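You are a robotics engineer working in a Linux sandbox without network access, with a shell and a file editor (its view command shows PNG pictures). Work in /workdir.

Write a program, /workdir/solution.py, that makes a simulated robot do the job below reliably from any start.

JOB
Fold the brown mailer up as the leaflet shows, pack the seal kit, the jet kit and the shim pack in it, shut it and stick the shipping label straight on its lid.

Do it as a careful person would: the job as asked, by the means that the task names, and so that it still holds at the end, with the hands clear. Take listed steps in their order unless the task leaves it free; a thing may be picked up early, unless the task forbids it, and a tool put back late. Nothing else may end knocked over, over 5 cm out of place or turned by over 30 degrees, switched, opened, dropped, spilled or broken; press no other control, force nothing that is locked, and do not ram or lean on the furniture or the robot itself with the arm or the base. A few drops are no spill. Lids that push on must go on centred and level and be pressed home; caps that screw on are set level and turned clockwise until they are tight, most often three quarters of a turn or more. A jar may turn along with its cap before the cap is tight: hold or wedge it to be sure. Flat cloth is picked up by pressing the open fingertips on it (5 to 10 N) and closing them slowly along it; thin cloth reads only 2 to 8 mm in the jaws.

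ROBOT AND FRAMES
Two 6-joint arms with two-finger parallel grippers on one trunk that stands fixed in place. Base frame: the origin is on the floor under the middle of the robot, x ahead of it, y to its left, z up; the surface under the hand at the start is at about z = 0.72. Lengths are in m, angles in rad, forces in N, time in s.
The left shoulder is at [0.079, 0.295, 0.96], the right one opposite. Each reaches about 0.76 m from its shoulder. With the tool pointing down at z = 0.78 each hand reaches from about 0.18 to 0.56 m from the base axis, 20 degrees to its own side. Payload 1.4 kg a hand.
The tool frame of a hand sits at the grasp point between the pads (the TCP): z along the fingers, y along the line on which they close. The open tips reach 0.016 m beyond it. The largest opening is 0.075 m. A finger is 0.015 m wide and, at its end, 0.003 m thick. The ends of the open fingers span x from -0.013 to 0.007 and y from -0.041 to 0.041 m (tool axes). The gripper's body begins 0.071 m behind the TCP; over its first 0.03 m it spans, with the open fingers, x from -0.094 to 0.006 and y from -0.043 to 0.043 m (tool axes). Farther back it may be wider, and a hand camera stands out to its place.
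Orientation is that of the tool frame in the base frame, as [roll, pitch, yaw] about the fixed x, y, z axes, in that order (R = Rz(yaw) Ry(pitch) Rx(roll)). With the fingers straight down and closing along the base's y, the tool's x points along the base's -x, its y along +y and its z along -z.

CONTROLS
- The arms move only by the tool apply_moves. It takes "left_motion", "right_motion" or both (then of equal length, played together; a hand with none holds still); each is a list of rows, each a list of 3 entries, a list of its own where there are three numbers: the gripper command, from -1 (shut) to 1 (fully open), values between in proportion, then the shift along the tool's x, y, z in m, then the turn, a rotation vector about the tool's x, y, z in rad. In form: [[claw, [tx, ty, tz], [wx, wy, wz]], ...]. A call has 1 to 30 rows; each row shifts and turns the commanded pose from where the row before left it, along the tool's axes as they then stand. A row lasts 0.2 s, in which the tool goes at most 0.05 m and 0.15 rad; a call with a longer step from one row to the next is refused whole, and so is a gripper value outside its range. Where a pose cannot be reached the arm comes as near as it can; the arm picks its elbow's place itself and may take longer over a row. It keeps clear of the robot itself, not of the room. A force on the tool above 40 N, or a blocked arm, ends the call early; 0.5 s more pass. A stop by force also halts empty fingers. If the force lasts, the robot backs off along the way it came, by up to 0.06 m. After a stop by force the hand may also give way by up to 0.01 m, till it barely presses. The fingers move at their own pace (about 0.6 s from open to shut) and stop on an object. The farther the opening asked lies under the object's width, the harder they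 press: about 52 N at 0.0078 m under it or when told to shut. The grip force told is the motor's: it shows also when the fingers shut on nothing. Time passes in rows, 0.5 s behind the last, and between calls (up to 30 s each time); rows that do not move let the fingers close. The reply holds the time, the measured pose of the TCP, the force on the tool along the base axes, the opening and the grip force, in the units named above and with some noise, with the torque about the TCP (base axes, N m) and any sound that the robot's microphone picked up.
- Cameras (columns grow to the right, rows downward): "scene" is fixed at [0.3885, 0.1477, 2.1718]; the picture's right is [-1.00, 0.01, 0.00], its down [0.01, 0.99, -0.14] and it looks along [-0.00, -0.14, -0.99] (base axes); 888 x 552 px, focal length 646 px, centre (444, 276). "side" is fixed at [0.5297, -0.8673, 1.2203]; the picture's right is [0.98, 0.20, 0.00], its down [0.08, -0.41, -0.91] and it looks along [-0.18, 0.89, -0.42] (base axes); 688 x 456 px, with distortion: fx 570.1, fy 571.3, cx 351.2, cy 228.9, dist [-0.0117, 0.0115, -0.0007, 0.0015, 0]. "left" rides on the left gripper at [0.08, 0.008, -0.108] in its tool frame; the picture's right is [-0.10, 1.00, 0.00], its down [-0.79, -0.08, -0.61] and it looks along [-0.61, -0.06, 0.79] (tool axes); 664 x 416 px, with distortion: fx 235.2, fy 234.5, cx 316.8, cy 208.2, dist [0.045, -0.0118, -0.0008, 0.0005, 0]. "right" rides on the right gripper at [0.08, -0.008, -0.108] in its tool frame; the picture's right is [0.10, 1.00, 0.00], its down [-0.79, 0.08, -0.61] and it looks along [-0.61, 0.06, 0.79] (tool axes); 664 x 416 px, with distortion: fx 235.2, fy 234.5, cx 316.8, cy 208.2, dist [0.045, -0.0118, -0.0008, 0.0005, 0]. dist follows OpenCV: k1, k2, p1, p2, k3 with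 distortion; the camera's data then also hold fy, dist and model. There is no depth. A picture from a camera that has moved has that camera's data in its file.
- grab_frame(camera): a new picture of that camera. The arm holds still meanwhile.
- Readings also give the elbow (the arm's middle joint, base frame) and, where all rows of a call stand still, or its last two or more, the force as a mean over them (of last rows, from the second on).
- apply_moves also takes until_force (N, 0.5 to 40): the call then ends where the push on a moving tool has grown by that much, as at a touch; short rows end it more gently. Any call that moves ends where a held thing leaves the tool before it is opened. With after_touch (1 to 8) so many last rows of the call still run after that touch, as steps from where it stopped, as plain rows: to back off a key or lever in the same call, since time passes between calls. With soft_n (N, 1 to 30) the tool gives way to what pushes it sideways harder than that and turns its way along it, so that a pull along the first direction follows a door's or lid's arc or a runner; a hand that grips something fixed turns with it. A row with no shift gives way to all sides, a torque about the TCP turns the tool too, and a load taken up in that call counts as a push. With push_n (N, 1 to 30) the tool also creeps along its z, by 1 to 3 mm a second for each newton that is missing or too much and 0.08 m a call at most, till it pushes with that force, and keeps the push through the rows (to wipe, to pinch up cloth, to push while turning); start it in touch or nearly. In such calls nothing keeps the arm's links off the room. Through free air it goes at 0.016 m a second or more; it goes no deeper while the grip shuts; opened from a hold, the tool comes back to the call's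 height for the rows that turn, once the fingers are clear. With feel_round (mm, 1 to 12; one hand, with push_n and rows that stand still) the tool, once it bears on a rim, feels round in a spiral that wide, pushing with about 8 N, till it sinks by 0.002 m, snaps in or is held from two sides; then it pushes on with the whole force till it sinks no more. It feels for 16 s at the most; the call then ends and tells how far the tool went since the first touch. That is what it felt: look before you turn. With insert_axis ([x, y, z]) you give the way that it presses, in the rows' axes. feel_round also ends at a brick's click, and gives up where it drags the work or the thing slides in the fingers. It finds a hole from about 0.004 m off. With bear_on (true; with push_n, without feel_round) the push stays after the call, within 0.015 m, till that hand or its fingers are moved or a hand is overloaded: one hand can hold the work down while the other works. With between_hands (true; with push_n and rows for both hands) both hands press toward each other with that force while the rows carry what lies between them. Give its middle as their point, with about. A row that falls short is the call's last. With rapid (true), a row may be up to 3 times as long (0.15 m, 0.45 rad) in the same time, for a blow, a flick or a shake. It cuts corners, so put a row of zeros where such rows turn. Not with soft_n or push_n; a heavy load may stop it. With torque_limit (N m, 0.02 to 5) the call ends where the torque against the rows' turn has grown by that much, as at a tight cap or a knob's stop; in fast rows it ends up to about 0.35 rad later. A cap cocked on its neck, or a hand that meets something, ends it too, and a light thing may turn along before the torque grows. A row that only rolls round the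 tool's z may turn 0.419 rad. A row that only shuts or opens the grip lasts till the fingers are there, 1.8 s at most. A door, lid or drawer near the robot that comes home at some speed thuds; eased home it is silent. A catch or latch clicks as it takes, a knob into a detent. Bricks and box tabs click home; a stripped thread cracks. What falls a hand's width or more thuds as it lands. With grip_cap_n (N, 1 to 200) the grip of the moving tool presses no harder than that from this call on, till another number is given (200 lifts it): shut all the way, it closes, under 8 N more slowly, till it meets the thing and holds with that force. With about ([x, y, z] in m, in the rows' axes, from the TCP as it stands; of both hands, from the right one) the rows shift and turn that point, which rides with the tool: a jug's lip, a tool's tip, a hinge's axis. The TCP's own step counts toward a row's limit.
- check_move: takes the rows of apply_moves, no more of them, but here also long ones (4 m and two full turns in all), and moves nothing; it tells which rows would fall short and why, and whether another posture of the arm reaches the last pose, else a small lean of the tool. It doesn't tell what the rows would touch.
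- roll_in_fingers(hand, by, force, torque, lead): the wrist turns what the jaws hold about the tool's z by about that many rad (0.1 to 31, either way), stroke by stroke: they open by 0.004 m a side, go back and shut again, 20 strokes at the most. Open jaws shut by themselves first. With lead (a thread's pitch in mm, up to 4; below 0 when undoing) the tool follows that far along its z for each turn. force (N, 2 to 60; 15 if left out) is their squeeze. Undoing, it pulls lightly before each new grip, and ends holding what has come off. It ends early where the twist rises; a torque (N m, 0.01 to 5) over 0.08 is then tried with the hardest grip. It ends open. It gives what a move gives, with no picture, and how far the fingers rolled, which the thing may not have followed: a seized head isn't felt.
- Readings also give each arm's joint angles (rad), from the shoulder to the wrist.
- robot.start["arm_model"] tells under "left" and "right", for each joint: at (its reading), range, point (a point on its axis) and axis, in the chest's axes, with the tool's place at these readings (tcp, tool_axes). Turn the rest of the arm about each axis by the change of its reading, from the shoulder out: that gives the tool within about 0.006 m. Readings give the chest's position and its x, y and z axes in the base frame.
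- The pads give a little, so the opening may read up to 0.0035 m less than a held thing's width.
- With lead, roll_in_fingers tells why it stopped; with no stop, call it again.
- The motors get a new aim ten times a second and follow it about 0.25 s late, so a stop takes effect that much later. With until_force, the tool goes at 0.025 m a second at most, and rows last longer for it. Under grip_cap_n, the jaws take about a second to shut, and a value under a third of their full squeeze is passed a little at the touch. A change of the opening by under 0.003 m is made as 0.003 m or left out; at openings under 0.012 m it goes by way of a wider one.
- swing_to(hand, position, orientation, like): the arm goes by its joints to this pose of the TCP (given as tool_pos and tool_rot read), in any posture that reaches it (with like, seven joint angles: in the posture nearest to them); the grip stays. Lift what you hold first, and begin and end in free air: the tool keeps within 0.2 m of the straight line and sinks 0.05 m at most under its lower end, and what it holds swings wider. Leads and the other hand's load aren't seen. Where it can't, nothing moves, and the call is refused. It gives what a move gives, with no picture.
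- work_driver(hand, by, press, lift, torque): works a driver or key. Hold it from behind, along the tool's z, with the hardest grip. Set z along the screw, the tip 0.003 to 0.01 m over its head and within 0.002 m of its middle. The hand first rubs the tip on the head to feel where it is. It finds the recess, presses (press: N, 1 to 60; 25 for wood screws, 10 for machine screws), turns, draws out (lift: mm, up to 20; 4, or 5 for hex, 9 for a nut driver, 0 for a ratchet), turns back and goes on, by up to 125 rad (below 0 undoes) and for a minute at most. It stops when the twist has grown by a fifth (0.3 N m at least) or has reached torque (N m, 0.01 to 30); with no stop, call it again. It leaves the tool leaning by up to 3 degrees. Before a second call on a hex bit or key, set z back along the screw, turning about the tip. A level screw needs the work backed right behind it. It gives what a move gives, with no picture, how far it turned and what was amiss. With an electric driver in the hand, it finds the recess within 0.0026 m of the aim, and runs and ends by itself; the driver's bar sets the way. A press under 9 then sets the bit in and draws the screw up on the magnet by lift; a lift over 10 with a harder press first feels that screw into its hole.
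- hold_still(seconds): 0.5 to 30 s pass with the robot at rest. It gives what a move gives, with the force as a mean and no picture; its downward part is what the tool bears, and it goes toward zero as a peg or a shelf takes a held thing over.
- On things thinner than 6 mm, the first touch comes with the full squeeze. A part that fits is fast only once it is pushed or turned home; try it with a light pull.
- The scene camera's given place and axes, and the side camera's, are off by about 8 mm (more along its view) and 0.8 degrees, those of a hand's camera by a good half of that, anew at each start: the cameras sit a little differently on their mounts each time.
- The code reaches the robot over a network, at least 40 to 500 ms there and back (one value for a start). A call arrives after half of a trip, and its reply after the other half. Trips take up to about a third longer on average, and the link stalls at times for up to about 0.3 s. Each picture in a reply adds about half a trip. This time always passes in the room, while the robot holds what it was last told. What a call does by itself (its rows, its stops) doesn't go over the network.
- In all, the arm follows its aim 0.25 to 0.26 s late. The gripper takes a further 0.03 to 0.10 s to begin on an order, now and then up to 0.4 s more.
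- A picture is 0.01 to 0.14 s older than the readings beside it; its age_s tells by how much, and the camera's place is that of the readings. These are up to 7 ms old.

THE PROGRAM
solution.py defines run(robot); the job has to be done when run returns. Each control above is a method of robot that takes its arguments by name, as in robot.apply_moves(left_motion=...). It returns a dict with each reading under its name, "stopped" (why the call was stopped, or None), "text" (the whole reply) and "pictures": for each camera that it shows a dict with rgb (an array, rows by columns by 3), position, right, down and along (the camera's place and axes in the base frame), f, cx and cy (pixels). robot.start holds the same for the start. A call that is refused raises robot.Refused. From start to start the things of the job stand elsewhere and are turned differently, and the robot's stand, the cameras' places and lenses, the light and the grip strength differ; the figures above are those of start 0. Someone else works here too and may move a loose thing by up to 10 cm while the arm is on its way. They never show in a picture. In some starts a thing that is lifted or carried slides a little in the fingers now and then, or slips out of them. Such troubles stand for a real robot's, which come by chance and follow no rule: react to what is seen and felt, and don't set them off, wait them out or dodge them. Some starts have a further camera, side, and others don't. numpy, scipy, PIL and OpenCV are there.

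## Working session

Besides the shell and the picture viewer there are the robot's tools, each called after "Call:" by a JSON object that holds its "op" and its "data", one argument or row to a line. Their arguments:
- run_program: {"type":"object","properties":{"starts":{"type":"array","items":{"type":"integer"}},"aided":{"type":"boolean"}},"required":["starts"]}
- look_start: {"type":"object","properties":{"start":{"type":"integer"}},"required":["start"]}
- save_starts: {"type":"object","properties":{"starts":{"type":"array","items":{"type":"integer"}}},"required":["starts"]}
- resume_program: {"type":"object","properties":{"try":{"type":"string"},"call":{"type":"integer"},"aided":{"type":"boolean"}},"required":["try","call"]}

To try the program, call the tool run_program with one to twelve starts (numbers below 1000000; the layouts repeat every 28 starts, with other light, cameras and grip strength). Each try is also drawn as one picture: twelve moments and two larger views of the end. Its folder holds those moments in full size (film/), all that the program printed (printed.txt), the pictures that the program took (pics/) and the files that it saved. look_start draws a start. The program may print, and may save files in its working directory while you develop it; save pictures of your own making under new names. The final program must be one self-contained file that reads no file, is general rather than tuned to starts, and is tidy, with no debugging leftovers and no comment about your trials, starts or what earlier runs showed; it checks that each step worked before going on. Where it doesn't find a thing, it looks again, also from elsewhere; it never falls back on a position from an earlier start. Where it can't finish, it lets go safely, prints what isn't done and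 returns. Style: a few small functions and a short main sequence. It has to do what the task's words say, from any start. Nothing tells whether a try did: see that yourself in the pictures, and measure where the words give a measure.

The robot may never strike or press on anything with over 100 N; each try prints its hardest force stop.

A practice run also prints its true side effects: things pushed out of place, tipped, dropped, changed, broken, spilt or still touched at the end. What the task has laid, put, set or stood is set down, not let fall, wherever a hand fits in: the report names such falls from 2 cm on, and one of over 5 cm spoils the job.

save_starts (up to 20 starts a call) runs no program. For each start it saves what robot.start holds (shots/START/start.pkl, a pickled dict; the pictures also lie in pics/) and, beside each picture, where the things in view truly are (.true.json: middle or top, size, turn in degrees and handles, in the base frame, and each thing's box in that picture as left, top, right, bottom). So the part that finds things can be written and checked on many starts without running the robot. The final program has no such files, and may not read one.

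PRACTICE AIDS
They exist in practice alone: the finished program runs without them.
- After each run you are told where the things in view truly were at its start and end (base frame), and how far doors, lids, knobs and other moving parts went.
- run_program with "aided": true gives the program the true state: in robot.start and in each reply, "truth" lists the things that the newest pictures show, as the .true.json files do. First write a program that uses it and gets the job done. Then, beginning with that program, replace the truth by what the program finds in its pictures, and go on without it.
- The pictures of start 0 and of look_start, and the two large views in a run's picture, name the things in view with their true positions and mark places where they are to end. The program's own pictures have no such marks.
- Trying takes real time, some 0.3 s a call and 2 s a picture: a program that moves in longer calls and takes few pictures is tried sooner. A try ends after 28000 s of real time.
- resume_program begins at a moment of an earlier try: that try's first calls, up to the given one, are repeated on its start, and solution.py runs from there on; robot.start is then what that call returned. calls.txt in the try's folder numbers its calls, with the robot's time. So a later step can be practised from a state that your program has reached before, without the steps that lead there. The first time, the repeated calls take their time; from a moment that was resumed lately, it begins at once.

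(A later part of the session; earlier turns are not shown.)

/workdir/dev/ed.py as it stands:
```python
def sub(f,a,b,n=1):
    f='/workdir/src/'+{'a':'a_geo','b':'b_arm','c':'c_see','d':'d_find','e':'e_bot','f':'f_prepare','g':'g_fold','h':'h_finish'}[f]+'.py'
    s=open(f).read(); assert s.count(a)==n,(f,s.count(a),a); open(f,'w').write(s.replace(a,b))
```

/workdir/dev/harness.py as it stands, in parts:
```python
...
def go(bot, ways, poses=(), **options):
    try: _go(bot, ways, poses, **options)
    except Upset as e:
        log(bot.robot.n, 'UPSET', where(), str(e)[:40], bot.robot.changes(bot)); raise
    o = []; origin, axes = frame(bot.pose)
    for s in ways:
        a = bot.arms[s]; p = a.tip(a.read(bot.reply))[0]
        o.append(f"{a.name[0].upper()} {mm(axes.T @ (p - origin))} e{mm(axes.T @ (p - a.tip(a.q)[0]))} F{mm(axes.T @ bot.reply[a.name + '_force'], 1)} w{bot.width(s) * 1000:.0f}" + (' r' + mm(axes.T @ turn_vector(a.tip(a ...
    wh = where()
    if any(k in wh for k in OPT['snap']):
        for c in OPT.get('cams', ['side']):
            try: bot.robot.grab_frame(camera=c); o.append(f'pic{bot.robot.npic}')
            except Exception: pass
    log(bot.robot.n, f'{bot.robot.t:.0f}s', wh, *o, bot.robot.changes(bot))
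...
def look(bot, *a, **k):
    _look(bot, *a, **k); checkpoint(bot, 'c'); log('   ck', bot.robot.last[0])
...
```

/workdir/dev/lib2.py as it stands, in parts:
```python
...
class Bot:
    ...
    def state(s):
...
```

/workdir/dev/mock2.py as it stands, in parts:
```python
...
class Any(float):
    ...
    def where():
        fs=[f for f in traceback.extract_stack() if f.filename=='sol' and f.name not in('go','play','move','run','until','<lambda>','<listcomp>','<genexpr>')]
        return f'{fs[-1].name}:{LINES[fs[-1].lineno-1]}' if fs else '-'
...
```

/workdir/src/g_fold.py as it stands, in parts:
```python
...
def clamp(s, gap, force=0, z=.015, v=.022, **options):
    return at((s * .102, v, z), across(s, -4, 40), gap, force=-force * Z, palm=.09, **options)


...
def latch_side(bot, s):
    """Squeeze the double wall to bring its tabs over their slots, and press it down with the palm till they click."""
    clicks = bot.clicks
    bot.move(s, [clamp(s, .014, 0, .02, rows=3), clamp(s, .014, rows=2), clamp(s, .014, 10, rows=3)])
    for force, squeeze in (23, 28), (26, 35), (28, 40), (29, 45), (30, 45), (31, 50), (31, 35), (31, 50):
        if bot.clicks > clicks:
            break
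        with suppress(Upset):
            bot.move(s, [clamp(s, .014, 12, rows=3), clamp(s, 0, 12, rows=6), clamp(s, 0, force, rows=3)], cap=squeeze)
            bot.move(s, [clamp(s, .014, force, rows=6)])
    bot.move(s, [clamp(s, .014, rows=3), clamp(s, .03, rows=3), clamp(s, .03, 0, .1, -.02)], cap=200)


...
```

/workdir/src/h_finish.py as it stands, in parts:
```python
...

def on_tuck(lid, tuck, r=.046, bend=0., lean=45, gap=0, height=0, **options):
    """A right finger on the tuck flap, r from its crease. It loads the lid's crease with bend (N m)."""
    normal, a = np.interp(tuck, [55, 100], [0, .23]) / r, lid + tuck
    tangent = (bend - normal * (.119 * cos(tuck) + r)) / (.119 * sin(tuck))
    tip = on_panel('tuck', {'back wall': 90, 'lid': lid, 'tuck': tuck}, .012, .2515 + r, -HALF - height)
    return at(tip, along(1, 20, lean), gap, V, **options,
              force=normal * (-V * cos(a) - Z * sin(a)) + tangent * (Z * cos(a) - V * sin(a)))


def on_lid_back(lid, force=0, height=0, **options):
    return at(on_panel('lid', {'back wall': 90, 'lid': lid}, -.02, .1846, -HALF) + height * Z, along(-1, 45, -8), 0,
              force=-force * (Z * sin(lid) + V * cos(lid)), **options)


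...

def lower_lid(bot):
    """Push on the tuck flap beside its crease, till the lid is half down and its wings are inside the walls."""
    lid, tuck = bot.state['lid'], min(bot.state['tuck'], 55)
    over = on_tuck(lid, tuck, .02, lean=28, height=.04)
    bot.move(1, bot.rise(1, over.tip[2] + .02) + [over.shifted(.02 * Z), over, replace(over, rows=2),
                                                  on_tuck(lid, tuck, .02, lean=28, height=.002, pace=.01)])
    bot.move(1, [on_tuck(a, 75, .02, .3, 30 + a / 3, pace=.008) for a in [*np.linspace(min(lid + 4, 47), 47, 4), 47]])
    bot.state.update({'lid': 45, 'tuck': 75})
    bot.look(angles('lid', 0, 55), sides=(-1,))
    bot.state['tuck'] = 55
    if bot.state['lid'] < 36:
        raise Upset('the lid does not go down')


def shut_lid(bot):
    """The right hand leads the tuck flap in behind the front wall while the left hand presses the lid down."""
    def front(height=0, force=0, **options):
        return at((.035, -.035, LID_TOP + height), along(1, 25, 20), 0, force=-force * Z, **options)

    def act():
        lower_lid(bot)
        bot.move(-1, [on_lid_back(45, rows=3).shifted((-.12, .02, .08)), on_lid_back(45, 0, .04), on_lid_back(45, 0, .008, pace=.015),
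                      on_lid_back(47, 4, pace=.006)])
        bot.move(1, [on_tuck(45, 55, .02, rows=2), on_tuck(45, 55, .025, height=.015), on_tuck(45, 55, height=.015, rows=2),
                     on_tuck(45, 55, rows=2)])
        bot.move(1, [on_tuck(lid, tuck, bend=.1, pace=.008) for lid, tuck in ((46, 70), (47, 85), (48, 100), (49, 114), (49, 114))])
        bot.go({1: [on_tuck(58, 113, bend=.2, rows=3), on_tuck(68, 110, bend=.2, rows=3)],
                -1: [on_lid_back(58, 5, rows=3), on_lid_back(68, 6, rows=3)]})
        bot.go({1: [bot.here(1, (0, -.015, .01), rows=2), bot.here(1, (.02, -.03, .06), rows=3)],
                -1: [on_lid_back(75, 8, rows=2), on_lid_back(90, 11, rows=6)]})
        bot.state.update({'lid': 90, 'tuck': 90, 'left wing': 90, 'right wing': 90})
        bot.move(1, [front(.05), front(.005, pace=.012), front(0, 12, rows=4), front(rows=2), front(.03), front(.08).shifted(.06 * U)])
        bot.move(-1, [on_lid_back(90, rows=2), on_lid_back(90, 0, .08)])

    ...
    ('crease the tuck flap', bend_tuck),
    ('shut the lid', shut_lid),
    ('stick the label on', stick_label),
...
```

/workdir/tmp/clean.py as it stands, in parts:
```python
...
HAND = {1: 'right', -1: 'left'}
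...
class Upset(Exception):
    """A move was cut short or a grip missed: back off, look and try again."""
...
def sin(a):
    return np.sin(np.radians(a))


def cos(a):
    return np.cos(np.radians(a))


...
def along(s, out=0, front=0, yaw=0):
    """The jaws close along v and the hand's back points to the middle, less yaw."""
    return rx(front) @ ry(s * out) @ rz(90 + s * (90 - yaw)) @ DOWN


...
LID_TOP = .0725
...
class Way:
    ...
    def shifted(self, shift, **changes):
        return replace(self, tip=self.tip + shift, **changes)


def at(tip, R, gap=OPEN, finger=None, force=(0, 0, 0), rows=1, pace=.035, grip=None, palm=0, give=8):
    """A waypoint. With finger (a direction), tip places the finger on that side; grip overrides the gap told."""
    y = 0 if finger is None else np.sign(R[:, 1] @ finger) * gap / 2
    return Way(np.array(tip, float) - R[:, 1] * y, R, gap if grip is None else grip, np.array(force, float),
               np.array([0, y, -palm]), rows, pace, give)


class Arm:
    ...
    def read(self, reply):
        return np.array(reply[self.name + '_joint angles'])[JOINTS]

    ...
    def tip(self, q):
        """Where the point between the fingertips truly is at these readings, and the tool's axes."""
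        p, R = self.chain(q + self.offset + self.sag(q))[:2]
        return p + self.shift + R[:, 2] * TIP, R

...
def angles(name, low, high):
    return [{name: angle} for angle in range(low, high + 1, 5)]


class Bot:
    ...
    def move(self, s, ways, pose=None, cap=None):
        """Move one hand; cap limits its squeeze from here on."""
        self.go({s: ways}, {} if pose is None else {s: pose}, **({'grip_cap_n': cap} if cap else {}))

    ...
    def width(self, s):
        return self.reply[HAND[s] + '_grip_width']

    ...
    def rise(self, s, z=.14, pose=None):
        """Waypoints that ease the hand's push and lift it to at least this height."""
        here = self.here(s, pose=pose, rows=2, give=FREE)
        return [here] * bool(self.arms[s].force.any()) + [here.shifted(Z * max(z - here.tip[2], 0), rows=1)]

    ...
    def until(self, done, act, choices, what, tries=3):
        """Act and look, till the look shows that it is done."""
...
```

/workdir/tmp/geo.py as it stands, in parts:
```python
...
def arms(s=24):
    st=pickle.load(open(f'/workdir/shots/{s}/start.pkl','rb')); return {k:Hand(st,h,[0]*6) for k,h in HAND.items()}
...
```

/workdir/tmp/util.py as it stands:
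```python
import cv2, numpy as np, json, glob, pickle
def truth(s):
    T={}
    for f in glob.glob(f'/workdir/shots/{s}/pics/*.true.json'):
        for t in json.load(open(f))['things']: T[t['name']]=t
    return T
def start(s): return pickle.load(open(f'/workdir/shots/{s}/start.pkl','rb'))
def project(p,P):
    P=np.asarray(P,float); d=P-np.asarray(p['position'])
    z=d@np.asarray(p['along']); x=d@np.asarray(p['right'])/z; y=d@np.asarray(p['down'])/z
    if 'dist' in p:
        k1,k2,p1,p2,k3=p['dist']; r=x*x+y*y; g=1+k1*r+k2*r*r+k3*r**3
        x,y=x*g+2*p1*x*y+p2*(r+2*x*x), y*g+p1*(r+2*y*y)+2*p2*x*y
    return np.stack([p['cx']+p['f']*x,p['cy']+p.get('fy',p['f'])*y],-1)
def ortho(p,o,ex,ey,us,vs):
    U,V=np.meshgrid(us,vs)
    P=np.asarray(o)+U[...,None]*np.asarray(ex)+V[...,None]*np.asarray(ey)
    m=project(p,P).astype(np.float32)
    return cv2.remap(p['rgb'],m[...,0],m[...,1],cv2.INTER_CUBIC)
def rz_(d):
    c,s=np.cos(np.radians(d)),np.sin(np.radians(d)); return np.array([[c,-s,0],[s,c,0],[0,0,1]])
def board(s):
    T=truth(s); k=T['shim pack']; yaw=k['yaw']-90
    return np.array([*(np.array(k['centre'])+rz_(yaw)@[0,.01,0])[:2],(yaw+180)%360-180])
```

```bash
cd /workdir; dev/lg 083_start13 14 17 | cut -c1-150 | head -42; for s in 5 19 23 24; do echo $s; dev/lg 083_start$s 15 17 | cut -c1-150 | sed -n 3,12p | grep -v "   ck"; done
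```

```text
==== 14 crease the tuck flap call 339 sim 769 real 1386
343 776s take_tuck:1400 R 15,47,234 e3,1,-1 F2,1,9 w2 M-2,2,1/0
344 780s act:1460 R 13,9,200 e1,2,1 F1,0,6 w2 M-4,4,1/0 LID=5 TK=76
345 782s act:1461 R 14,-4,162 e2,-4,-9 F-1,-1,4 w31 M-4,4,1/0 LID=10 TK=104
346 784s act:1462 R 12,-24,242 e0,1,-4 F-1,2,0 w30 M-4,4,1/0 LID=2 TK=52
   LOOK#30 pic111 413,2/-91.7 moved 2,1/-0.3 err -2,-3/-0.7 TK 53>48(52?) LID 5>5(2?)
==== 15 shut the lid call 347 sim 787 real 1419
351 792s lower_lid:1471 R 11,42,207 e-1,5,1 F-1,3,0 w0 M-3,2,1/1
352 796s lower_lid:1473 R 14,-43,140 e3,0,-5 F1,-1,5 w0 M-2,6,1/1 LID=53 TK=71
   LOOK#31 pic113 415,2/-91.1 moved 2,-0/0.6 err -4,-2/-0.1 LID 45>52(53)
356 802s act:1488 L -24,13,106 e-4,-11,-3 F-1,-4,4 w0 M-2,4,1/0 LID=60 TK=52
357 804s act:1490 R 11,-66,152 e-1,2,2 F0,0,1 w0 M-2,4,1/0
358 806s act:1492 R 23,-39,105 e11,4,-2 F-1,-2,2 w0 M-5,25,1/10 LID=69 TK=63
359 808s act:1493 R 19,-38,80 e7,14,9 F0,-1,2 w0 L -27,3,82 e-7,-11,-11 F0,6,4 w0 M-6,22,1/10 LID=86 TK=50
360 811s act:1495 R 32,-80,129 e-0,2,-2 F-1,1,-1 w0 L -27,3,79 e-7,-6,5 F-2,0,16 w0 M-6,22,1/10 F=91 TK=39
361 815s act:1498 R 94,-32,151 e-1,3,-1 F-1,1,-0 w0 M-6,22,1/10
362 816s act:1499 L -23,6,148 e-3,-4,-6 F-0,-1,-2 w0 M-5,23,1/10 LID=54
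   LOOK#32 pic116 435,4/-81.1 moved 19,2/9.9 err -3,-3/-0.1 LID 90>58(54?) TK 90>38(40?)
367 824s lower_lid:1471 R 11,-60,139 e-1,-1,2 F-2,2,1 w0 M-2,4,1/0 TK=46
368 826s lower_lid:1473 R 22,-52,126 e10,-9,-18 F0,-1,2 w0 M-0,12,1/4 LID=61 TK=49
   LOOK#33 pic118 443,4/-77.9 moved 8,-0/3.2 err -4,-2/-0.9 LID 45>54(61)
372 832s act:1488 L -29,5,98 e-9,-19,-11 F-3,-4,2 w0 M-3,4,1/1 LID=70
373 834s act:1490 R 13,-67,151 e1,1,1 F-0,1,2 w0 M-3,4,1/1
374 836s act:1492 R 17,-36,112 e5,7,5 F0,-2,0 w0 M-3,4,1/1
375 838s act:1493 R 17,-36,85 e5,16,13 F1,-3,3 w0 L -31,0,81 e-11,-13,-12 F3,5,4 w0 M-3,4,1/1 LID=86
376 840s act:1495 R 31,-80,131 e-1,2,-0 F-1,0,-1 w0 L -31,1,78 e-11,-8,5 F-4,-1,17 w0 M-2,3,1/1 TK=42
377 844s act:1498 R 94,-35,148 e-1,-0,-5 F-1,-1,-4 w0 M-2,3,1/1 rwt=88
378 846s act:1499 L -25,6,149 e-5,-4,-5 F-0,1,-3 w0 M-0,5,1/1 LID=55 TK=40
   LOOK#34 pic121 444,2/-77.6 moved 1,-2/0.3 err -3,-3/-0.6 LID 90>59(55?) TK 90>37(40?)
383 854s lower_lid:1471 R 11,-61,137 e-1,-0,2 F-3,3,1 w0 M-2,4,1/1 TK=46
384 856s lower_lid:1473 R 21,-53,126 e9,-10,-19 F0,-1,1 w0 M-0,10,1/3 LID=62 TK=49
   LOOK#35 pic123 450,1/-75.3 moved 6,-1/2.3 err -3,-3/-0.3 LID 45>53(62)
388 861s act:1488 L -30,6,98 e-10,-18,-11 F-2,1,2 w0 M-3,4,1/0 LID=69
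389 863s act:1490 R 12,-66,151 e0,2,1 F0,0,1 w0 M-3,4,1/0
390 866s act:1492 R 18,-38,110 e5,5,3 F1,-2,2 w0 M-5,17,1/4 LID=74
391 868s act:1493 R 12,-31,94 e0,20,23 F1,0,2 w0 L -31,2,88 e-11,-12,-5 F-0,7,7 w0 M-5,18,1/4 LID=81
392 870s act:1495 R 33,-80,129 e1,1,-2 F-1,0,-1 w0 L -32,2,85 e-12,-8,11 F-6,0,21 w0 M-5,18,1/4
393 874s act:1498 R 95,-37,148 e-1,-2,-5 F-2,-0,-2 w0 M-5,18,1/4
394 876s act:1499 L -25,7,148 e-4,-3,-6 F-2,-3,-1 w0 M0,21,1/4 LID=55
   LOOK#36 pic126 468,3/-71.7 moved 18,2/3.7 err -2,-3/-0.7 LID 90>59(55?) TK 90>49(49?)
399 883s lower_lid:1471 R 11,-64,131 e-1,-3,1 F1,-1,1 w0 M-2,3,1/1 LID=58
400 886s lower_lid:1473 R 19,-57,121 e7,-14,-23 F0,1,1 w0 M-0,12,1/4 LID=63 TK=52
5
373 854s lower_lid:1473 R 16,-43,137 e4,0,-7 F-0,1,2 w0 M-0,5,1/3 LID=54 TK=65
   LOOK#31 pic113 418,-3/-88.4 moved 6,-2/2.9 err 2,-2/-0.4 LID 45>51(54)
377 860s act:1488 L -24,12,110 e-4,-13,1 F-0,3,4 w0 M-2,-2,1/0 LID=59 TK=53
378 862s act:1490 R 10,-67,150 e-2,2,0 F2,-1,1 w0 M-2,-2,1/0
379 864s act:1492 R 20,-37,107 e8,5,-0 F1,-2,2 w0 M-5,21,1/9 LID=67 TK=66
380 866s act:1493 R 16,-38,78 e4,14,7 F1,-0,3 w0 L -26,1,85 e-6,-12,-8 F-0,1,2 w0 M-5,21,1/10 LID=85 TK=52
381 869s act:1495 R 30,-79,130 e-2,3,-1 F-1,1,-0 w0 L -27,2,80 e-7,-8,6 F-1,-0,15 w0 M-5,21,1/10 F=91 LID=87 TK=38
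382 873s act:1498 R 93,-34,152 e-2,1,-1 F-2,2,-0 w0 M-5,21,1/10 TK=41
383 875s act:1499 L -22,7,152 e-1,-2,-1 F-2,-3,-1 w0 M-5,21,1/10 LID=54
   LOOK#32 pic116 442,2/-78.5 moved 25,5/10.0 err 3,-1/-0.5 LID 90>58(54?) TK 90>36(41?)
19
389 860s lower_lid:1473 R 15,-45,143 e3,-2,-1 F-0,-3,3 w0 M-4,12,1/0 LID=50 TK=78
   LOOK#32 pic116 413,-0/-91.6 moved -1,1/-0.3 err -14,-3/-0.6 LID 45>52(50)
393 866s act:1488 L -20,22,108 e-0,-3,-1 F1,6,3 w0 M-4,15,1/2 LID=54 TK=62
394 868s act:1490 R 11,-67,155 e-1,1,5 F0,0,1 w0 M-4,15,1/2 TK=52
395 870s act:1492 R 24,-41,107 e12,2,0 F2,-3,1 w0 M-5,34,1/11 LID=62 TK=77
396 872s act:1493 R 19,-43,79 e7,9,8 F-1,1,-0 w0 L -23,9,82 e-3,-4,-11 F2,7,3 w0 M-7,33,1/13 LID=86 TK=50
397 874s act:1495 R 32,-82,133 e-0,-0,2 F-1,1,-2 w0 L -25,10,78 e-5,0,4 F-1,-3,15 w0 M-7,33,1/13 TK=40
398 878s act:1498 R 93,-35,154 e-2,0,1 F-4,4,-0 w0 M-7,34,1/13 F=91 TK=44
399 880s act:1499 L -21,8,148 e-1,-1,-6 F-1,-1,-1 w0 M-7,33,1/13 LID=54
   LOOK#33 pic119 433,1/-80.0 moved 20,2/11.6 err -13,-5/-1.0 LID 90>57(54?) TK 90>41(43?)
23
392 836s lower_lid:1473 R 17,-41,140 e5,2,-4 F1,-0,2 w0 M7,8,1/2 LID=56 TK=54
   LOOK#33 pic121 424,-4/-90.3 moved 6,-1/1.4 err -2,6/-0.3 LID 45>56(56)
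396 841s act:1488 L -21,13,106 e-1,-12,-3 F0,3,4 w0 M6,2,1/0 LID=60 TK=49
397 843s act:1490 R 12,-66,151 e0,2,1 F-1,-0,1 w0 M6,2,1/0
398 846s act:1492 R 21,-34,110 e9,9,4 F1,-3,2 w0 M3,29,1/9 LID=68 TK=55
399 848s act:1493 R 18,-37,80 e6,14,9 F1,1,1 w0 L -24,2,82 e-4,-12,-11 F-1,-3,3 w0 M2,27,1/9 LID=86 TK=48
400 850s act:1495 R 30,-78,131 e-2,4,0 F-0,1,-0 w0 L -25,3,78 e-5,-7,4 F-2,3,14 w0 M2,27,1/9 TK=36
401 854s act:1498 R 96,-31,152 e1,4,-0 F-2,0,-2 w0 M2,27,1/9 F=91 LID=87 TK=40
402 856s act:1499 L -20,9,148 e-0,-1,-6 F-1,-2,-2 w0 M3,28,1/9 LID=54
   LOOK#34 pic124 450,-3/-80.9 moved 27,2/9.4 err -2,5/0.1 LID 90>56(54?) TK 90>43(40?)
24
363 815s lower_lid:1473 R 17,-45,140 e5,-2,-4 F-1,-1,4 w0 M-1,16,1/1 LID=53 TK=66
   LOOK#30 pic114 425,6/-89.4 moved 3,1/0.5 err -13,0/-0.4 LID 45>56(53)
367 820s act:1488 L -21,14,109 e-1,-10,-0 F1,4,3 w0 M0,14,1/0 LID=58 TK=49
368 822s act:1490 R 13,-68,152 e1,0,3 F0,1,1 w0 M0,14,1/0
369 825s act:1492 R 24,-40,106 e12,3,-0 F0,-2,2 w0 M-3,36,1/10 LID=68 TK=61
370 827s act:1493 R 18,-39,80 e6,13,9 F0,-0,2 w0 L -25,2,83 e-5,-12,-10 F1,6,2 w0 M-4,34,1/11 LID=86 TK=48
371 829s act:1495 R 34,-80,131 e2,1,-0 F-1,1,-1 w0 L -26,2,79 e-6,-8,5 F-3,-2,14 w0 M-4,34,1/11 TK=36
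372 833s act:1498 R 95,-33,153 e0,2,1 F-4,2,-1 w0 M-4,34,1/11 F=91 TK=40
373 835s act:1499 L -20,7,151 e-0,-2,-3 F2,3,-1 w0 M-2,36,1/11 LID=54
   LOOK#31 pic117 449,6/-78.6 moved 24,0/10.8 err -12,-2/-0.6 LID 90>58(54?) TK 90>54(40?)
```

```bash
cd /workdir/dev; python - <<'E'
s=open('harness.py').read()
s=s.replace("""    wh = where()
    if any(""","""    wh = where()
    if 'latch' in wh and bot.robot.T:
        s = next(iter(ways)); a, b, c = (bot.robot.T[f'{HAND[s]} {k}']['now'] for k in ('outer wall', 'wall top', 'inner wall'))
        o.append(f"TAB {103.5 + 70.8 * cos(a) + 6.7 * cos(a + b) + 72.5 * cos(a + b + c):.1f},{1.35 + 70.8 * sin(a) + 6.7 * sin(a + b) + 72.5 * sin(a + b + c):.2f} o{a:.1f} t{b:.1f} gap {bot.arms[s].gap * 1000:.1f}>{bot.width(s) * 1000:.1f} g{bot.reply[HAND[s] + '_gripper_force']:.0f}")
    if any(""")
open('harness.py','w').write(s)
E
cat > /tmp/x.py <<'E'
from ed import sub
import re
s=open('/workdir/src/g_fold.py').read()
a=s.index("    bot.move(s, [clamp(s, .014, 0, .02, rows=3), clamp(s, .014, rows=2), clamp(s, .014, 10, rows=3)])")
b=s.index("    bot.move(s, [clamp(s, .014, rows=3), clamp(s, .03, rows=3)")
s=s[:a]+"""    bot.move(s, [clamp(s, .014, 0, .02, rows=3), clamp(s, .014, rows=2), clamp(s, .014, 10, rows=3), clamp(s, .014, 24, rows=6)])
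    for force, play in (26, 0), (26, .001), (26, .002), (29, 0), (29, .001), (29, .002), (31, -.001), (31, .001):
        if bot.clicks > clicks:
            break
        with suppress(Upset):
            bot.move(s, [clamp(s, .014, 12, rows=3), clamp(s, 0, 12, rows=6)], cap=30)
            bot.move(s, [clamp(s, 0, force, rows=4)])
            bot.move(s, [clamp(s, bot.width(s) + play, force, rows=8)])
            bot.move(s, [clamp(s, .014, force, rows=4)])
"""+s[b:]
open('/workdir/src/g_fold.py','w').write(s)

s=open('/workdir/src/h_finish.py').read()
a=s.index("def lower_lid(bot):"); b=s.index("        bot.go({1: [on_tuck(58, 113")
s=s[:a]+'''def lower_lid(bot):
    """Bend the tuck flap under with one fingertip, and draw the lid half down by it."""
    lid, tuck = bot.state['lid'], min(bot.state['tuck'], 55)
    over = on_tuck(lid, tuck, lean=28, height=.04)
    bot.move(1, bot.rise(1, over.tip[2] + .02) + [over.shifted(.02 * Z), over, replace(over, rows=2),
                                                  on_tuck(lid, tuck, lean=28, height=.002, pace=.01)])
    stages = [(min(lid + more, 44), tuck) for more, tuck in ((4, 70), (9, 85), (12, 100), (16, 112), (25, 114), (35, 114), (50, 114), (50, 114))]
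    bot.move(1, [on_tuck(a, b, bend=np.interp(a - lid, [0, 13, 70], [0, .15, .27]), lean=min(28 + (a + b - 55) / 4, 45), pace=.008)
                 for a, b in stages])
    bot.state.update({'lid': 44, 'tuck': 110})
    bot.look([{'lid': lid, 'tuck': tuck} for lid in range(0, 61, 5) for tuck in (55, 110)], sides=(-1,))
    if bot.state['tuck'] < 95 or bot.state['lid'] < 30:
        raise Upset('the finger has slid off the tuck flap')


def shut_lid(bot):
    """The right hand leads the tuck flap in behind the front wall while the left hand presses the lid down."""
    def front(height=0, force=0, **options):
        return at((.035, -.035, LID_TOP + height), along(1, 25, 20), 0, force=-force * Z, **options)

    def act():
        lower_lid(bot)
        bot.move(-1, [on_lid_back(44, rows=3).shifted((-.12, .02, .08)), on_lid_back(44, 0, .04), on_lid_back(44, 0, .008, pace=.015),
                      on_lid_back(46, 2, pace=.006)])
'''+s[b:]
s=s.replace("""        bot.go({1: [on_tuck(58, 113, bend=.2, rows=3), on_tuck(68, 110, bend=.2, rows=3)],
                -1: [on_lid_back(58, 5, rows=3), on_lid_back(68, 6, rows=3)]})""","""        bot.go({1: [on_tuck(lid, tuck, bend=.1, rows=3) for lid, tuck in ((48, 116), (58, 116), (68, 112))],
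                -1: [on_lid_back(lid, force, rows=3) for lid, force in ((48, 2.5), (58, 3.5), (68, 5))]})""")
open('/workdir/src/h_finish.py','w').write(s)
E
PYTHONPATH=. python /tmp/x.py; python mock2.py "8,13" card | cut -c1-200 | grep -E "^start|^ *1[45] "; cd ..; grep -h "==== 9\|==== 10\|==== 15" runs/083_start{0,4,25,13,23}/log.txt; dev/build "OPT.update(resume=True, stay=True)"
```

```text
start 8: t=948 calls=310 pics=123 line=-0.015 front=0.17
  14 take_tuck:h79 tuck 0 1 fing 16/21
  14 act:h139 tuck -1 1 tip 10/16
  14 act:h141 tuck 2 1 tip 4/7
  15 lower_lid:h150 tuck -1 1 tip 16/17
  15 lower_lid:h153 tuck -1 1 tip 0/21
  15 act:h168 lid -1 -1 tip 10/12
  15 act:h170 tuck -1 1 tip 0/9
  15 act:h170 lid -1 -1 fing 4/9
  15 act:h170 fw 0 1 tip 8/9
  15 act:h172 fw 0 1 tip 0/8
  15 act:h172 lid -1 -1 fing 0/8
  15 act:h172 tuck -1 -1 body 2/8
start 13: t=951 calls=310 pics=123 line=0.049 front=0.16
  14 take_tuck:h79 tuck 0 1 fing 16/21
  14 act:h139 tuck -1 1 tip 10/16
  14 act:h141 tuck 2 1 tip 4/7
  15 lower_lid:h150 tuck -1 1 tip 16/17
  15 lower_lid:h153 tuck -1 1 tip 0/21
  15 act:h168 lid -1 -1 tip 10/12
  15 act:h170 tuck -1 1 tip 0/9
  15 act:h170 lid -1 -1 fing 4/9
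  15 act:h170 fw 0 1 tip 8/9
  15 act:h172 fw 0 1 tip 0/8
  15 act:h172 lid -1 -1 fing 0/8
  15 act:h172 tuck -1 -1 body 2/8
==== 9 roll the left side call 237 sim 548 real 956
==== 9 roll the left side call 205 sim 461 real 824
==== 9 roll the left side call 214 sim 458 real 810
==== 10 roll the right side call 235 sim 503 real 911
==== 9 roll the left side call 212 sim 469 real 826
==== 10 roll the right side call 233 sim 515 real 927
==== 15 shut the lid call 347 sim 787 real 1419
==== 9 roll the left side call 238 sim 489 real 853
==== 10 roll the right side call 269 sim 565 real 1031
==== 15 shut the lid call 387 sim 828 real 1486
```

Call:
{"op": "resume_program", "data": {
  "try": "runs/083_start0",
  "call": 237,
  "aided": true
}}

```text
start 0: the program ran to its end; ended at 666 s after 57 calls; force stops 0; side effects: post board was pushed out of place; picture: runs/084_start0/film.png
truly, at the start (base frame, m): brown mailer middle [0.291, -0.089, 0.721], turned -71.0 degrees; seal kit middle [0.451, 0.237, 0.74], turned 26.0 degrees; brown mailer inside top [0.295, -0.088, 0.723], turned -71.0 degrees; jet kit middle [0.381, 0.382, 0.74], turned 26.0 degrees; shim pack middle [0.416, 0.31, 0.74], turned 26.0 degrees; shipping label middle [0.422, -0.358, 0.795], turned -113.0 degrees; parts order board middle [0.425, 0.314, 0.734], turned -64.0 degrees; brown mailer back wall middle [0.384, -0.058, 0.721], turned to -0.0 degrees (shut 90.0, open 0.0); brown mailer right outer wall middle [0.336, -0.221, 0.721], turned to 0.0 degrees (shut 90.0, open 0.0); brown mailer front wall middle [0.2, -0.12, 0.721], turned to 0.0 degrees (shut 90.0, open 0.0); brown mailer left inner wall middle [0.222, 0.116, 0.721], turned to 0.0 degrees (shut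 90.0, open 0.0); brown mailer right back ear middle [0.423, -0.179, 0.721], turned to 0.0 degrees (shut 90.0, open 0.0); brown mailer left back ear middle [0.341, 0.063, 0.721], turned to 0.0 degrees (shut 90.0, open 0.0); brown mailer right front ear middle [0.242, -0.241, 0.721], turned to -0.0 degrees (shut 90.0, open 0.0); brown mailer right wall top middle [0.349, -0.257, 0.721], turned to 0.0 degrees (shut 90.0, open 0.0); brown mailer left wall top middle [0.234, 0.079, 0.721], turned to 0.0 degrees (shut 90.0, open 0.0)
truly, at the end (base frame, m): brown mailer middle [0.41, 0.012, 0.722], turned -93.0 degrees; seal kit middle [0.533, 0.371, 0.74], turned 69.0 degrees; brown mailer inside top [0.414, 0.012, 0.723], turned -93.0 degrees; jet kit middle [0.384, 0.429, 0.74], turned 69.0 degrees; shim pack middle [0.458, 0.4, 0.74], turned 69.0 degrees; shipping label middle [0.422, -0.358, 0.795], turned -113.0 degrees; brown mailer left wall top middle [0.419, 0.16, 0.78], turned to 39.7 degrees (shut 90.0, open 0.0); brown mailer left inner wall middle [0.417, 0.127, 0.795], turned to 70.8 degrees (shut 90.0, open 0.0); brown mailer right inner wall middle [0.398, -0.2, 0.736], turned to 24.9 degrees (shut 90.0, open 0.0); brown mailer left outer wall middle [0.417, 0.138, 0.749], turned to 50.7 degrees (shut 90.0, open 0.0); brown mailer right wall top middle [0.4, -0.165, 0.722], turned to 0.2 degrees (shut 90.0, open 0.0); brown mailer left front ear middle [0.381, 0.114, 0.756], turned to 89.3 degrees (shut 90.0, open 0.0); brown mailer right front ear middle [0.37, -0.087, 0.756], turned to 87.6 degrees (shut 90.0, open 0.0); brown mailer right back ear middle [0.476, -0.092, 0.764], turned to 88.2 degrees (shut 90.0, open 0.0); brown mailer right outer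 wall middle [0.402, -0.126, 0.721], turned to -0.0 degrees (shut 90.0, open 0.0); brown mailer left back ear middle [0.487, 0.108, 0.764], turned to 89.3 degrees (shut 90.0, open 0.0)
truly, parts that move: brown mailer back wall turns from 90 (shut) to 0 (open) degrees: -0 at the start, -0 to 92.2 on the way, 84.6 at the end; brown mailer right outer wall turns from 90 (shut) to 0 (open) degrees: 0 at the start, -2.3 to 0.7 on the way, -0 at the end; brown mailer front wall turns from 90 (shut) to 0 (open) degrees: 0 at the start, 0 to 161.7 on the way, 88.7 at the end; brown mailer left inner wall turns from 90 (shut) to 0 (open) degrees: 0 at the start, 0 to 125.4 on the way, 70.8 at the end; brown mailer right back ear turns from 90 (shut) to 0 (open) degrees: 0 at the start, 0 to 172 on the way, 88.2 at the end; brown mailer left back ear turns from 90 (shut) to 0 (open) degrees: 0 at the start, 0 to 172 on the way, 89.3 at the end; brown mailer right front ear turns from 90 (shut) to 0 (open) degrees: -0 at the start, -78.9 to 165.9 on the way, 87.6 at the end; brown mailer right wall top turns from 90 (shut) to 0 (open) degrees: 0 at the start, -0.2 to 6.4 on the way, 0.2 at the end
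FAILED step 9 the left side has sprung open 294 665
```

Call:
{"op": "resume_program", "data": {
  "try": "runs/083_start13",
  "call": 347,
  "aided": true
}}

```text
start 13: the program ran to its end; ended at 878 s after 52 calls; force stops 0; side effects: post board was pushed out of place; picture: runs/085_start13/film.png
truly, at the start (base frame, m): brown mailer middle [0.332, 0.057, 0.721], turned -73.0 degrees; seal kit middle [0.541, 0.374, 0.74], turned 94.0 degrees; brown mailer inside top [0.336, 0.058, 0.723], turned -73.0 degrees; jet kit middle [0.381, 0.364, 0.74], turned 94.0 degrees; shim pack middle [0.461, 0.369, 0.74], turned 94.0 degrees; shipping label middle [0.431, -0.324, 0.795], turned -87.0 degrees; brown mailer front wall middle [0.239, 0.029, 0.721], turned to 0.0 degrees (shut 90.0, open 0.0); brown mailer right front ear middle [0.277, -0.093, 0.721], turned to -0.0 degrees (shut 90.0, open 0.0); brown mailer right outer wall middle [0.372, -0.076, 0.721], turned to 0.0 degrees (shut 90.0, open 0.0); brown mailer left inner wall middle [0.27, 0.264, 0.721], turned to 0.0 degrees (shut 90.0, open 0.0); parts order board middle [0.46, 0.379, 0.734], turned 4.0 degrees; brown mailer right wall top middle [0.383, -0.114, 0.721], turned to 0.0 degrees (shut 90.0, open 0.0); brown mailer left wall top middle [0.281, 0.227, 0.721], turned to 0.0 degrees (shut 90.0, open 0.0); brown mailer left front ear middle [0.203, 0.152, 0.721], turned to -0.0 degrees (shut 90.0, open 0.0); brown mailer back wall middle [0.425, 0.085, 0.721], turned to -0.0 degrees (shut 90.0, open 0.0); brown mailer left back ear middle [0.387, 0.206, 0.721], turned to 0.0 degrees (shut 90.0, open 0.0)
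truly, at the end (base frame, m): brown mailer middle [0.415, 0.005, 0.721], turned -91.0 degrees; seal kit middle [0.408, -0.047, 0.731], turned -2.0 degrees; brown mailer inside top [0.419, 0.005, 0.723], turned -91.0 degrees; jet kit middle [0.405, 0.068, 0.731], turned -1.0 degrees; shim pack middle [0.403, 0.011, 0.731], turned -2.0 degrees; shipping label middle [0.431, -0.324, 0.795], turned -87.0 degrees; brown mailer right lid wing middle [0.444, -0.088, 0.852], turned to 88.9 degrees (shut 90.0, open 0.0); brown mailer left lid wing middle [0.449, 0.097, 0.852], turned to 89.0 degrees (shut 90.0, open 0.0); brown mailer right wall top middle [0.413, -0.095, 0.793], turned to 87.6 degrees (shut 90.0, open 0.0); brown mailer left wall top middle [0.418, 0.105, 0.793], turned to 88.9 degrees (shut 90.0, open 0.0); label feeder middle [0.469, -0.322, 0.757], turned -87.0 degrees; brown mailer right outer wall middle [0.413, -0.098, 0.757], turned to 89.6 degrees (shut 90.0, open 0.0); brown mailer right inner wall middle [0.413, -0.091, 0.758], turned to 91.8 degrees (shut 90.0, open 0.0); brown mailer left outer wall middle [0.418, 0.109, 0.757], turned to 89.6 degrees (shut 90.0, open 0.0); brown mailer right back ear middle [0.446, -0.096, 0.755], turned to 89.6 degrees (shut 90.0, open 0.0); brown mailer right front ear middle [0.379, -0.094, 0.756], turned to 89.5 degrees (shut 90.0, open 0.0)
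truly, parts that move: brown mailer front wall turns from 90 (shut) to 0 (open) degrees: 0 at the start, 0 to 161.9 on the way, 89.5 at the end; brown mailer right front ear turns from 90 (shut) to 0 (open) degrees: -0 at the start, -78.9 to 165.7 on the way, 89.5 at the end; brown mailer right outer wall turns from 90 (shut) to 0 (open) degrees: 0 at the start, -1.9 to 90.4 on the way, 89.6 at the end; brown mailer left inner wall turns from 90 (shut) to 0 (open) degrees: 0 at the start, 0 to 111.9 on the way, 90.5 at the end; brown mailer right wall top turns from 90 (shut) to 0 (open) degrees: 0 at the start, -0.2 to 88.9 on the way, 87.6 at the end; brown mailer left wall top turns from 90 (shut) to 0 (open) degrees: 0 at the start, -0.3 to 94.9 on the way, 88.9 at the end; brown mailer left front ear turns from 90 (shut) to 0 (open) degrees: -0 at the start, -78.9 to 166.7 on the way, 89.5 at the end; brown mailer back wall turns from 90 (shut) to 0 (open) degrees: -0 at the start, -0 to 92.2 on the way, 91 at the end
FAILED step 15 the lid does not stay shut 399 878
```

```bash
cd /workdir; grep latch runs/084_start0/log.txt | sed -E 's/latch_side:[0-9]+ //; s/ M[-0-9,/]+.*//' | cut -c1-120; dev/lg 085_start13 15 17 | cut -c1-170 | head -14
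```

```text
250 579s act/L -100,16,15 e2,-6,-0 F1,-3,25 w12 TAB 96.0,3.10 o90.4 t58.7 gap 14.0>12.2 g2
251 582s act/L -100,17,17 e2,-5,2 F-6,-5,18 w10 TAB 97.1,2.87 o90.4 t60.9 gap 0.0>10.0 g27
252 584s act/L -99,13,12 e3,-9,-3 F-5,-4,28 w10 TAB 97.1,2.87 o90.4 t60.9 gap 0.0>9.9 g31
253 586s act/L -101,13,11 e1,-9,-4 F-1,-2,26 w11 TAB 97.2,2.27 o90.3 t66.7 gap 9.9>10.9 g4
254 588s act/L -100,14,12 e2,-8,-3 F-0,-3,26 w14 TAB 93.9,2.09 o89.8 t69.6 gap 14.0>13.9 g2
255 590s act/L -99,19,17 e3,-3,2 F-2,-2,16 w10 TAB 97.2,2.03 o90.4 t68.8 gap 0.0>9.7 g29
256 592s act/L -98,14,12 e4,-8,-3 F-5,-3,26 w10 TAB 97.2,2.03 o90.4 t68.8 gap 0.0>9.5 g28
257 594s act/L -98,15,12 e4,-7,-3 F-2,-3,26 w13 TAB 93.8,2.07 o90.4 t68.9 gap 10.5>12.6 g12
258 596s act/L -99,15,12 e3,-7,-3 F-2,-3,27 w13 TAB 94.0,2.07 o90.4 t68.9 gap 14.0>12.6 g12
259 598s act/L -98,18,17 e4,-4,2 F-4,-4,16 w10 TAB 97.2,2.00 o90.4 t69.1 gap 0.0>9.7 g28
260 600s act/L -98,14,12 e4,-8,-3 F-3,-3,26 w10 TAB 97.2,2.00 o90.4 t69.1 gap 0.0>9.5 g27
261 602s act/L -99,15,12 e3,-7,-3 F-1,-3,26 w12 TAB 95.7,2.05 o90.3 t68.8 gap 11.5>12.4 g4
262 603s act/L -100,15,12 e2,-7,-3 F-1,-2,28 w12 TAB 95.7,2.05 o90.3 t68.8 gap 14.0>12.4 g4
263 606s act/L -98,19,17 e4,-3,2 F-5,-5,18 w10 TAB 97.2,2.00 o90.4 t69.1 gap 0.0>10.0 g29
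264 607s act/L -99,12,9 e3,-10,-6 F-4,-4,28 w10 TAB 97.2,2.00 o90.4 t69.1 gap 0.0>9.5 g26
265 610s act/L -100,12,8 e2,-10,-7 F-2,-1,27 w11 TAB 95.7,2.05 o90.4 t68.7 gap 9.5>11.2 g10
266 611s act/L -100,12,8 e2,-10,-7 F0,-1,28 w14 TAB 95.8,2.01 o89.9 t69.6 gap 14.0>14.3 g0
267 614s act/L -97,19,17 e5,-3,2 F-3,-3,17 w10 TAB 97.1,2.08 o90.4 t68.3 gap 0.0>9.5 g30
268 615s act/L -99,13,9 e3,-9,-6 F-3,-3,28 w10 TAB 97.3,2.07 o90.4 t68.4 gap 0.0>9.5 g30
269 618s act/L -100,13,8 e2,-9,-7 F-1,-2,29 w12 TAB 94.6,2.04 o90.4 t69.0 gap 10.5>12.2 g9
270 619s act/L -98,13,9 e4,-9,-6 F0,-1,28 w15 TAB 94.4,2.03 o89.8 t70.0 gap 14.0>15.1 g0
271 622s act/L -98,20,18 e4,-2,3 F-5,-6,19 w10 TAB 97.2,2.00 o90.4 t69.1 gap 0.0>10.0 g28
272 623s act/L -99,14,11 e3,-8,-4 F-4,-1,28 w10 TAB 97.2,1.97 o90.4 t69.3 gap 0.0>9.5 g31
273 626s act/L -99,13,10 e3,-9,-5 F0,-0,27 w12 TAB 95.7,2.05 o90.3 t68.8 gap 11.5>12.1 g3
274 627s act/L -98,14,10 e4,-8,-5 F0,0,27 w15 TAB 95.6,2.01 o89.9 t69.7 gap 14.0>15.1 g0
275 630s act/L -97,20,18 e5,-2,3 F-5,-3,16 w10 TAB 97.3,2.04 o90.4 t68.7 gap 0.0>9.7 g29
276 631s act/L -98,12,8 e4,-10,-7 F-2,-1,30 w10 TAB 97.3,2.04 o90.4 t68.7 gap 0.0>9.5 g28
277 633s act/L -98,12,8 e4,-10,-7 F-3,-3,29 w10 TAB 97.2,2.03 o90.4 t68.8 gap 8.5>9.5 g28
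278 635s act/L -98,13,8 e4,-9,-7 F1,-0,27 w13 TAB 95.7,2.00 o89.9 t69.7 gap 14.0>13.4 g0
279 638s act/L -96,21,18 e6,-1,3 F-4,-4,17 w10 TAB 97.1,2.03 o90.4 t68.8 gap 0.0>9.5 g29
280 639s act/L -99,14,8 e3,-8,-7 F-3,-3,28 w10 TAB 97.2,2.02 o90.4 t68.9 gap 0.0>9.5 g28
281 641s act/L -99,13,8 e3,-10,-7 F-0,-1,28 w12 TAB 95.7,2.03 o90.4 t68.8 gap 10.5>11.6 g5
282 643s act/L -97,13,8 e5,-9,-7 F1,-0,27 w14 TAB 95.7,2.00 o89.9 t69.7 gap 14.0>14.5 g0
283 646s act/L -101,-22,100 e1,-1,-0 F2,3,-2 w30 TAB 77.9,84.73 o51.6 t40.3 gap 30.0>30.4 g0
==== 15 shut the lid call 347 sim 787 real 2050
348 791s lower_lid:1473 R 12,20,222 e0,4,0 F-2,3,1 w0 M-3,2,1/1 F=90 rfe=90 row=90 liw=90 rwt=88 lwt=89 lfe=90 B=90 lbe=90 low=90 riw=92 lw=89 LID=2 rbe=90 rw=89 TK=53
349 795s lower_lid:1476 R 23,-36,108 e11,3,-8 F0,0,-0 w0 M-3,2,1/1 LID=-0 TK=59
   LOOK#0 pic2 412,3/-91.8 moved -1,1/-0.1 err -3,-2/-0.8 LID 44>4(-0) TK 110>53(59)
   raise the finger has slid off the tuck flap lower_lid:1481
   LOOK#1 pic5 413,2/-91.6 moved 0,-1/0.2 err -2,-3/-0.6 LID 4>4(-0?) TK 53>55(59?)
361 814s lower_lid:1473 R 13,19,219 e1,3,0 F-1,1,1 w0 M-3,2,1/1
362 818s lower_lid:1476 R 24,-36,108 e12,3,-8 F0,-1,-0 w0 M-3,2,1/1 TK=61
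   LOOK#2 pic7 412,2/-91.7 moved -1,0/-0.2 err -3,-3/-0.7 LID 44>4(0) TK 110>55(61)
   raise the finger has slid off the tuck flap lower_lid:1481
   LOOK#3 pic10 413,2/-91.7 moved 1,-0/0.1 err -2,-3/-0.7 LID 4>4(0?) TK 55>55(61?)
374 837s lower_lid:1473 R 13,18,217 e1,3,-1 F-1,2,3 w0 M-3,2,1/1 LID=1
375 841s lower_lid:1476 R 23,-35,108 e11,4,-8 F-0,0,1 w0 M-3,2,1/1 TK=62
   LOOK#4 pic12 412,3/-91.7 moved -1,0/-0.1 err -3,-2/-0.7 LID 44>5(1) TK 110>54(62)
```

```bash
cd /workdir/dev; cat > /tmp/x.py <<'E'
from ed import sub
s=open('/workdir/src/g_fold.py').read()
a=s.index("    for force, play in (26, 0)")
b=s.index("    bot.move(s, [clamp(s, .014, rows=3), clamp(s, .03, rows=3)")
s=s[:a]+"""    for force in 20, 26, 29:
        if bot.clicks > clicks:
            break
        with suppress(Upset):
            bot.move(s, [clamp(s, .014, 12, rows=3), clamp(s, 0, 12, rows=6)], cap=30)
            for squeeze in 12, 6, 3, 1:
                bot.move(s, [clamp(s, 0, force, rows=5)], cap=squeeze)
            bot.move(s, [clamp(s, .014, force, rows=4)])
"""+s[b:]
open('/workdir/src/g_fold.py','w').write(s)

s=open('/workdir/src/h_finish.py').read()
a=s.index("def lower_lid(bot):"); b=s.index("    bot.state.update({'lid': 44, 'tuck': 110})")
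s=s[:a]+'''def touch_tuck(bot, r):
    """Set a fingertip on the half folded tuck flap."""
    lid, tuck = bot.state['lid'], min(bot.state['tuck'], 55)
    over = on_tuck(lid, tuck, r, lean=28, height=.04)
    bot.move(1, bot.rise(1, over.tip[2] + .02) + [over.shifted(.02 * Z), over, replace(over, rows=2),
                                                  on_tuck(lid, tuck, r, lean=28, height=.002, pace=.01)])


def crease_lid(bot):
    """Push the lid half down by the root of its tuck flap and let it come back: from then on it moves easily."""
    def act():
        touch_tuck(bot, .02)
        bot.move(1, [on_tuck(a, 70, .02, .27, 30 + a / 3, pace=.008) for a in [*np.linspace(bot.state['lid'] + 4, 43, 4), 43]])
        bot.move(1, [on_tuck(30, 60, .02, .1, 38, pace=.012), on_tuck(20, 55, .02, 0, 35), on_tuck(20, 55, .02, 0, 35, height=.04)])
        bot.state.update({'lid': 20, 'tuck': 53})

    bot.until(lambda: bot.state['lid'] > 13, act, [angles('lid', 0, 50), angles('tuck', 40, 70)], 'the lid does not fold')


def lower_lid(bot):
    """Bend the tuck flap under with one fingertip, and draw the lid half down by it."""
    lid = bot.state['lid']
    touch_tuck(bot, .04)
    stages = [(min(lid + more, 44), tuck) for more, tuck in ((8, 70), (15, 85), (20, 100), (25, 114), (35, 114))]
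    bot.move(1, [on_tuck(a, b, bend=.007 * (a - lid), lean=min(28 + (a + b - 70) / 4, 45), pace=.008) for a, b in stages])
'''+s[b:]
s=s.replace("def on_tuck(lid, tuck, r=.046,","def on_tuck(lid, tuck, r=.04,")
s=s.replace("""    ('shut the lid', shut_lid),""","""    ('crease the lid', crease_lid),
    ('shut the lid', shut_lid),""")
open('/workdir/src/h_finish.py','w').write(s)
E
PYTHONPATH=. python /tmp/x.py; python mock2.py "8," | cut -c1-200 | grep -E "^start|^ *1[456] |!!"; cd ..; dev/build "OPT.update(resume=True, stay=True, last=9)"
```

```text
start 8: t=897 calls=286 pics=126 line=-0.015 front=0.17
```

Call:
{"op": "resume_program", "data": {
  "try": "runs/083_start0",
  "call": 237,
  "aided": true
}}

```text
start 0: the program ran to its end; ended at 622 s after 37 calls; force stops 0; side effects: post board was pushed out of place; picture: runs/086_start0/film.png
truly, at the start (base frame, m): brown mailer middle [0.291, -0.089, 0.721], turned -71.0 degrees; seal kit middle [0.451, 0.237, 0.74], turned 26.0 degrees; brown mailer inside top [0.295, -0.088, 0.723], turned -71.0 degrees; jet kit middle [0.381, 0.382, 0.74], turned 26.0 degrees; shim pack middle [0.416, 0.31, 0.74], turned 26.0 degrees; shipping label middle [0.422, -0.358, 0.795], turned -113.0 degrees; parts order board middle [0.425, 0.314, 0.734], turned -64.0 degrees; brown mailer back wall middle [0.384, -0.058, 0.721], turned to -0.0 degrees (shut 90.0, open 0.0); brown mailer right outer wall middle [0.336, -0.221, 0.721], turned to 0.0 degrees (shut 90.0, open 0.0); brown mailer front wall middle [0.2, -0.12, 0.721], turned to 0.0 degrees (shut 90.0, open 0.0); brown mailer left inner wall middle [0.222, 0.116, 0.721], turned to 0.0 degrees (shut 90.0, open 0.0); brown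 mailer right back ear middle [0.423, -0.179, 0.721], turned to 0.0 degrees (shut 90.0, open 0.0); brown mailer left back ear middle [0.341, 0.063, 0.721], turned to 0.0 degrees (shut 90.0, open 0.0); brown mailer right front ear middle [0.242, -0.241, 0.721], turned to -0.0 degrees (shut 90.0, open 0.0); brown mailer right wall top middle [0.349, -0.257, 0.721], turned to 0.0 degrees (shut 90.0, open 0.0); brown mailer left wall top middle [0.234, 0.079, 0.721], turned to 0.0 degrees (shut 90.0, open 0.0)
truly, at the end (base frame, m): brown mailer middle [0.409, 0.012, 0.722], turned -93.0 degrees; seal kit middle [0.533, 0.371, 0.74], turned 69.0 degrees; brown mailer inside top [0.413, 0.012, 0.723], turned -93.0 degrees; jet kit middle [0.384, 0.429, 0.74], turned 69.0 degrees; shim pack middle [0.458, 0.4, 0.74], turned 69.0 degrees; shipping label middle [0.422, -0.358, 0.795], turned -113.0 degrees; brown mailer left wall top middle [0.416, 0.161, 0.78], turned to 38.8 degrees (shut 90.0, open 0.0); brown mailer left inner wall middle [0.414, 0.128, 0.796], turned to 69.6 degrees (shut 90.0, open 0.0); brown mailer right inner wall middle [0.4, -0.2, 0.737], turned to 24.9 degrees (shut 90.0, open 0.0); brown mailer left outer wall middle [0.415, 0.138, 0.749], turned to 50.7 degrees (shut 90.0, open 0.0); brown mailer right wall top middle [0.401, -0.165, 0.722], turned to 0.2 degrees (shut 90.0, open 0.0); brown mailer left front ear middle [0.379, 0.114, 0.756], turned to 89.3 degrees (shut 90.0, open 0.0); brown mailer right front ear middle [0.37, -0.087, 0.756], turned to 88.5 degrees (shut 90.0, open 0.0); brown mailer right back ear middle [0.475, -0.091, 0.765], turned to 89.0 degrees (shut 90.0, open 0.0); brown mailer right outer wall middle [0.403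, -0.126, 0.722], turned to 0.1 degrees (shut 90.0, open 0.0); brown mailer left back ear middle [0.484, 0.109, 0.765], turned to 89.4 degrees (shut 90.0, open 0.0)
truly, parts that move: brown mailer back wall turns from 90 (shut) to 0 (open) degrees: -0 at the start, -0 to 84.6 on the way, 84.6 at the end; brown mailer right outer wall turns from 90 (shut) to 0 (open) degrees: 0 at the start, 0 to 0.7 on the way, 0.1 at the end; brown mailer front wall turns from 90 (shut) to 0 (open) degrees: 0 at the start, 0 to 89 on the way, 89 at the end; brown mailer left inner wall turns from 90 (shut) to 0 (open) degrees: 0 at the start, 0 to 124.4 on the way, 69.6 at the end; brown mailer right back ear turns from 90 (shut) to 0 (open) degrees: 0 at the start, 0 to 91.6 on the way, 89 at the end; brown mailer left back ear turns from 90 (shut) to 0 (open) degrees: 0 at the start, 0 to 92.4 on the way, 89.4 at the end; brown mailer right front ear turns from 90 (shut) to 0 (open) degrees: -0 at the start, -0 to 91.3 on the way, 88.5 at the end; brown mailer right wall top turns from 90 (shut) to 0 (open) degrees: 0 at the start, 0 to 0.2 on the way, 0.2 at the end
FAILED step 9 the left side has sprung open 274 622
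```

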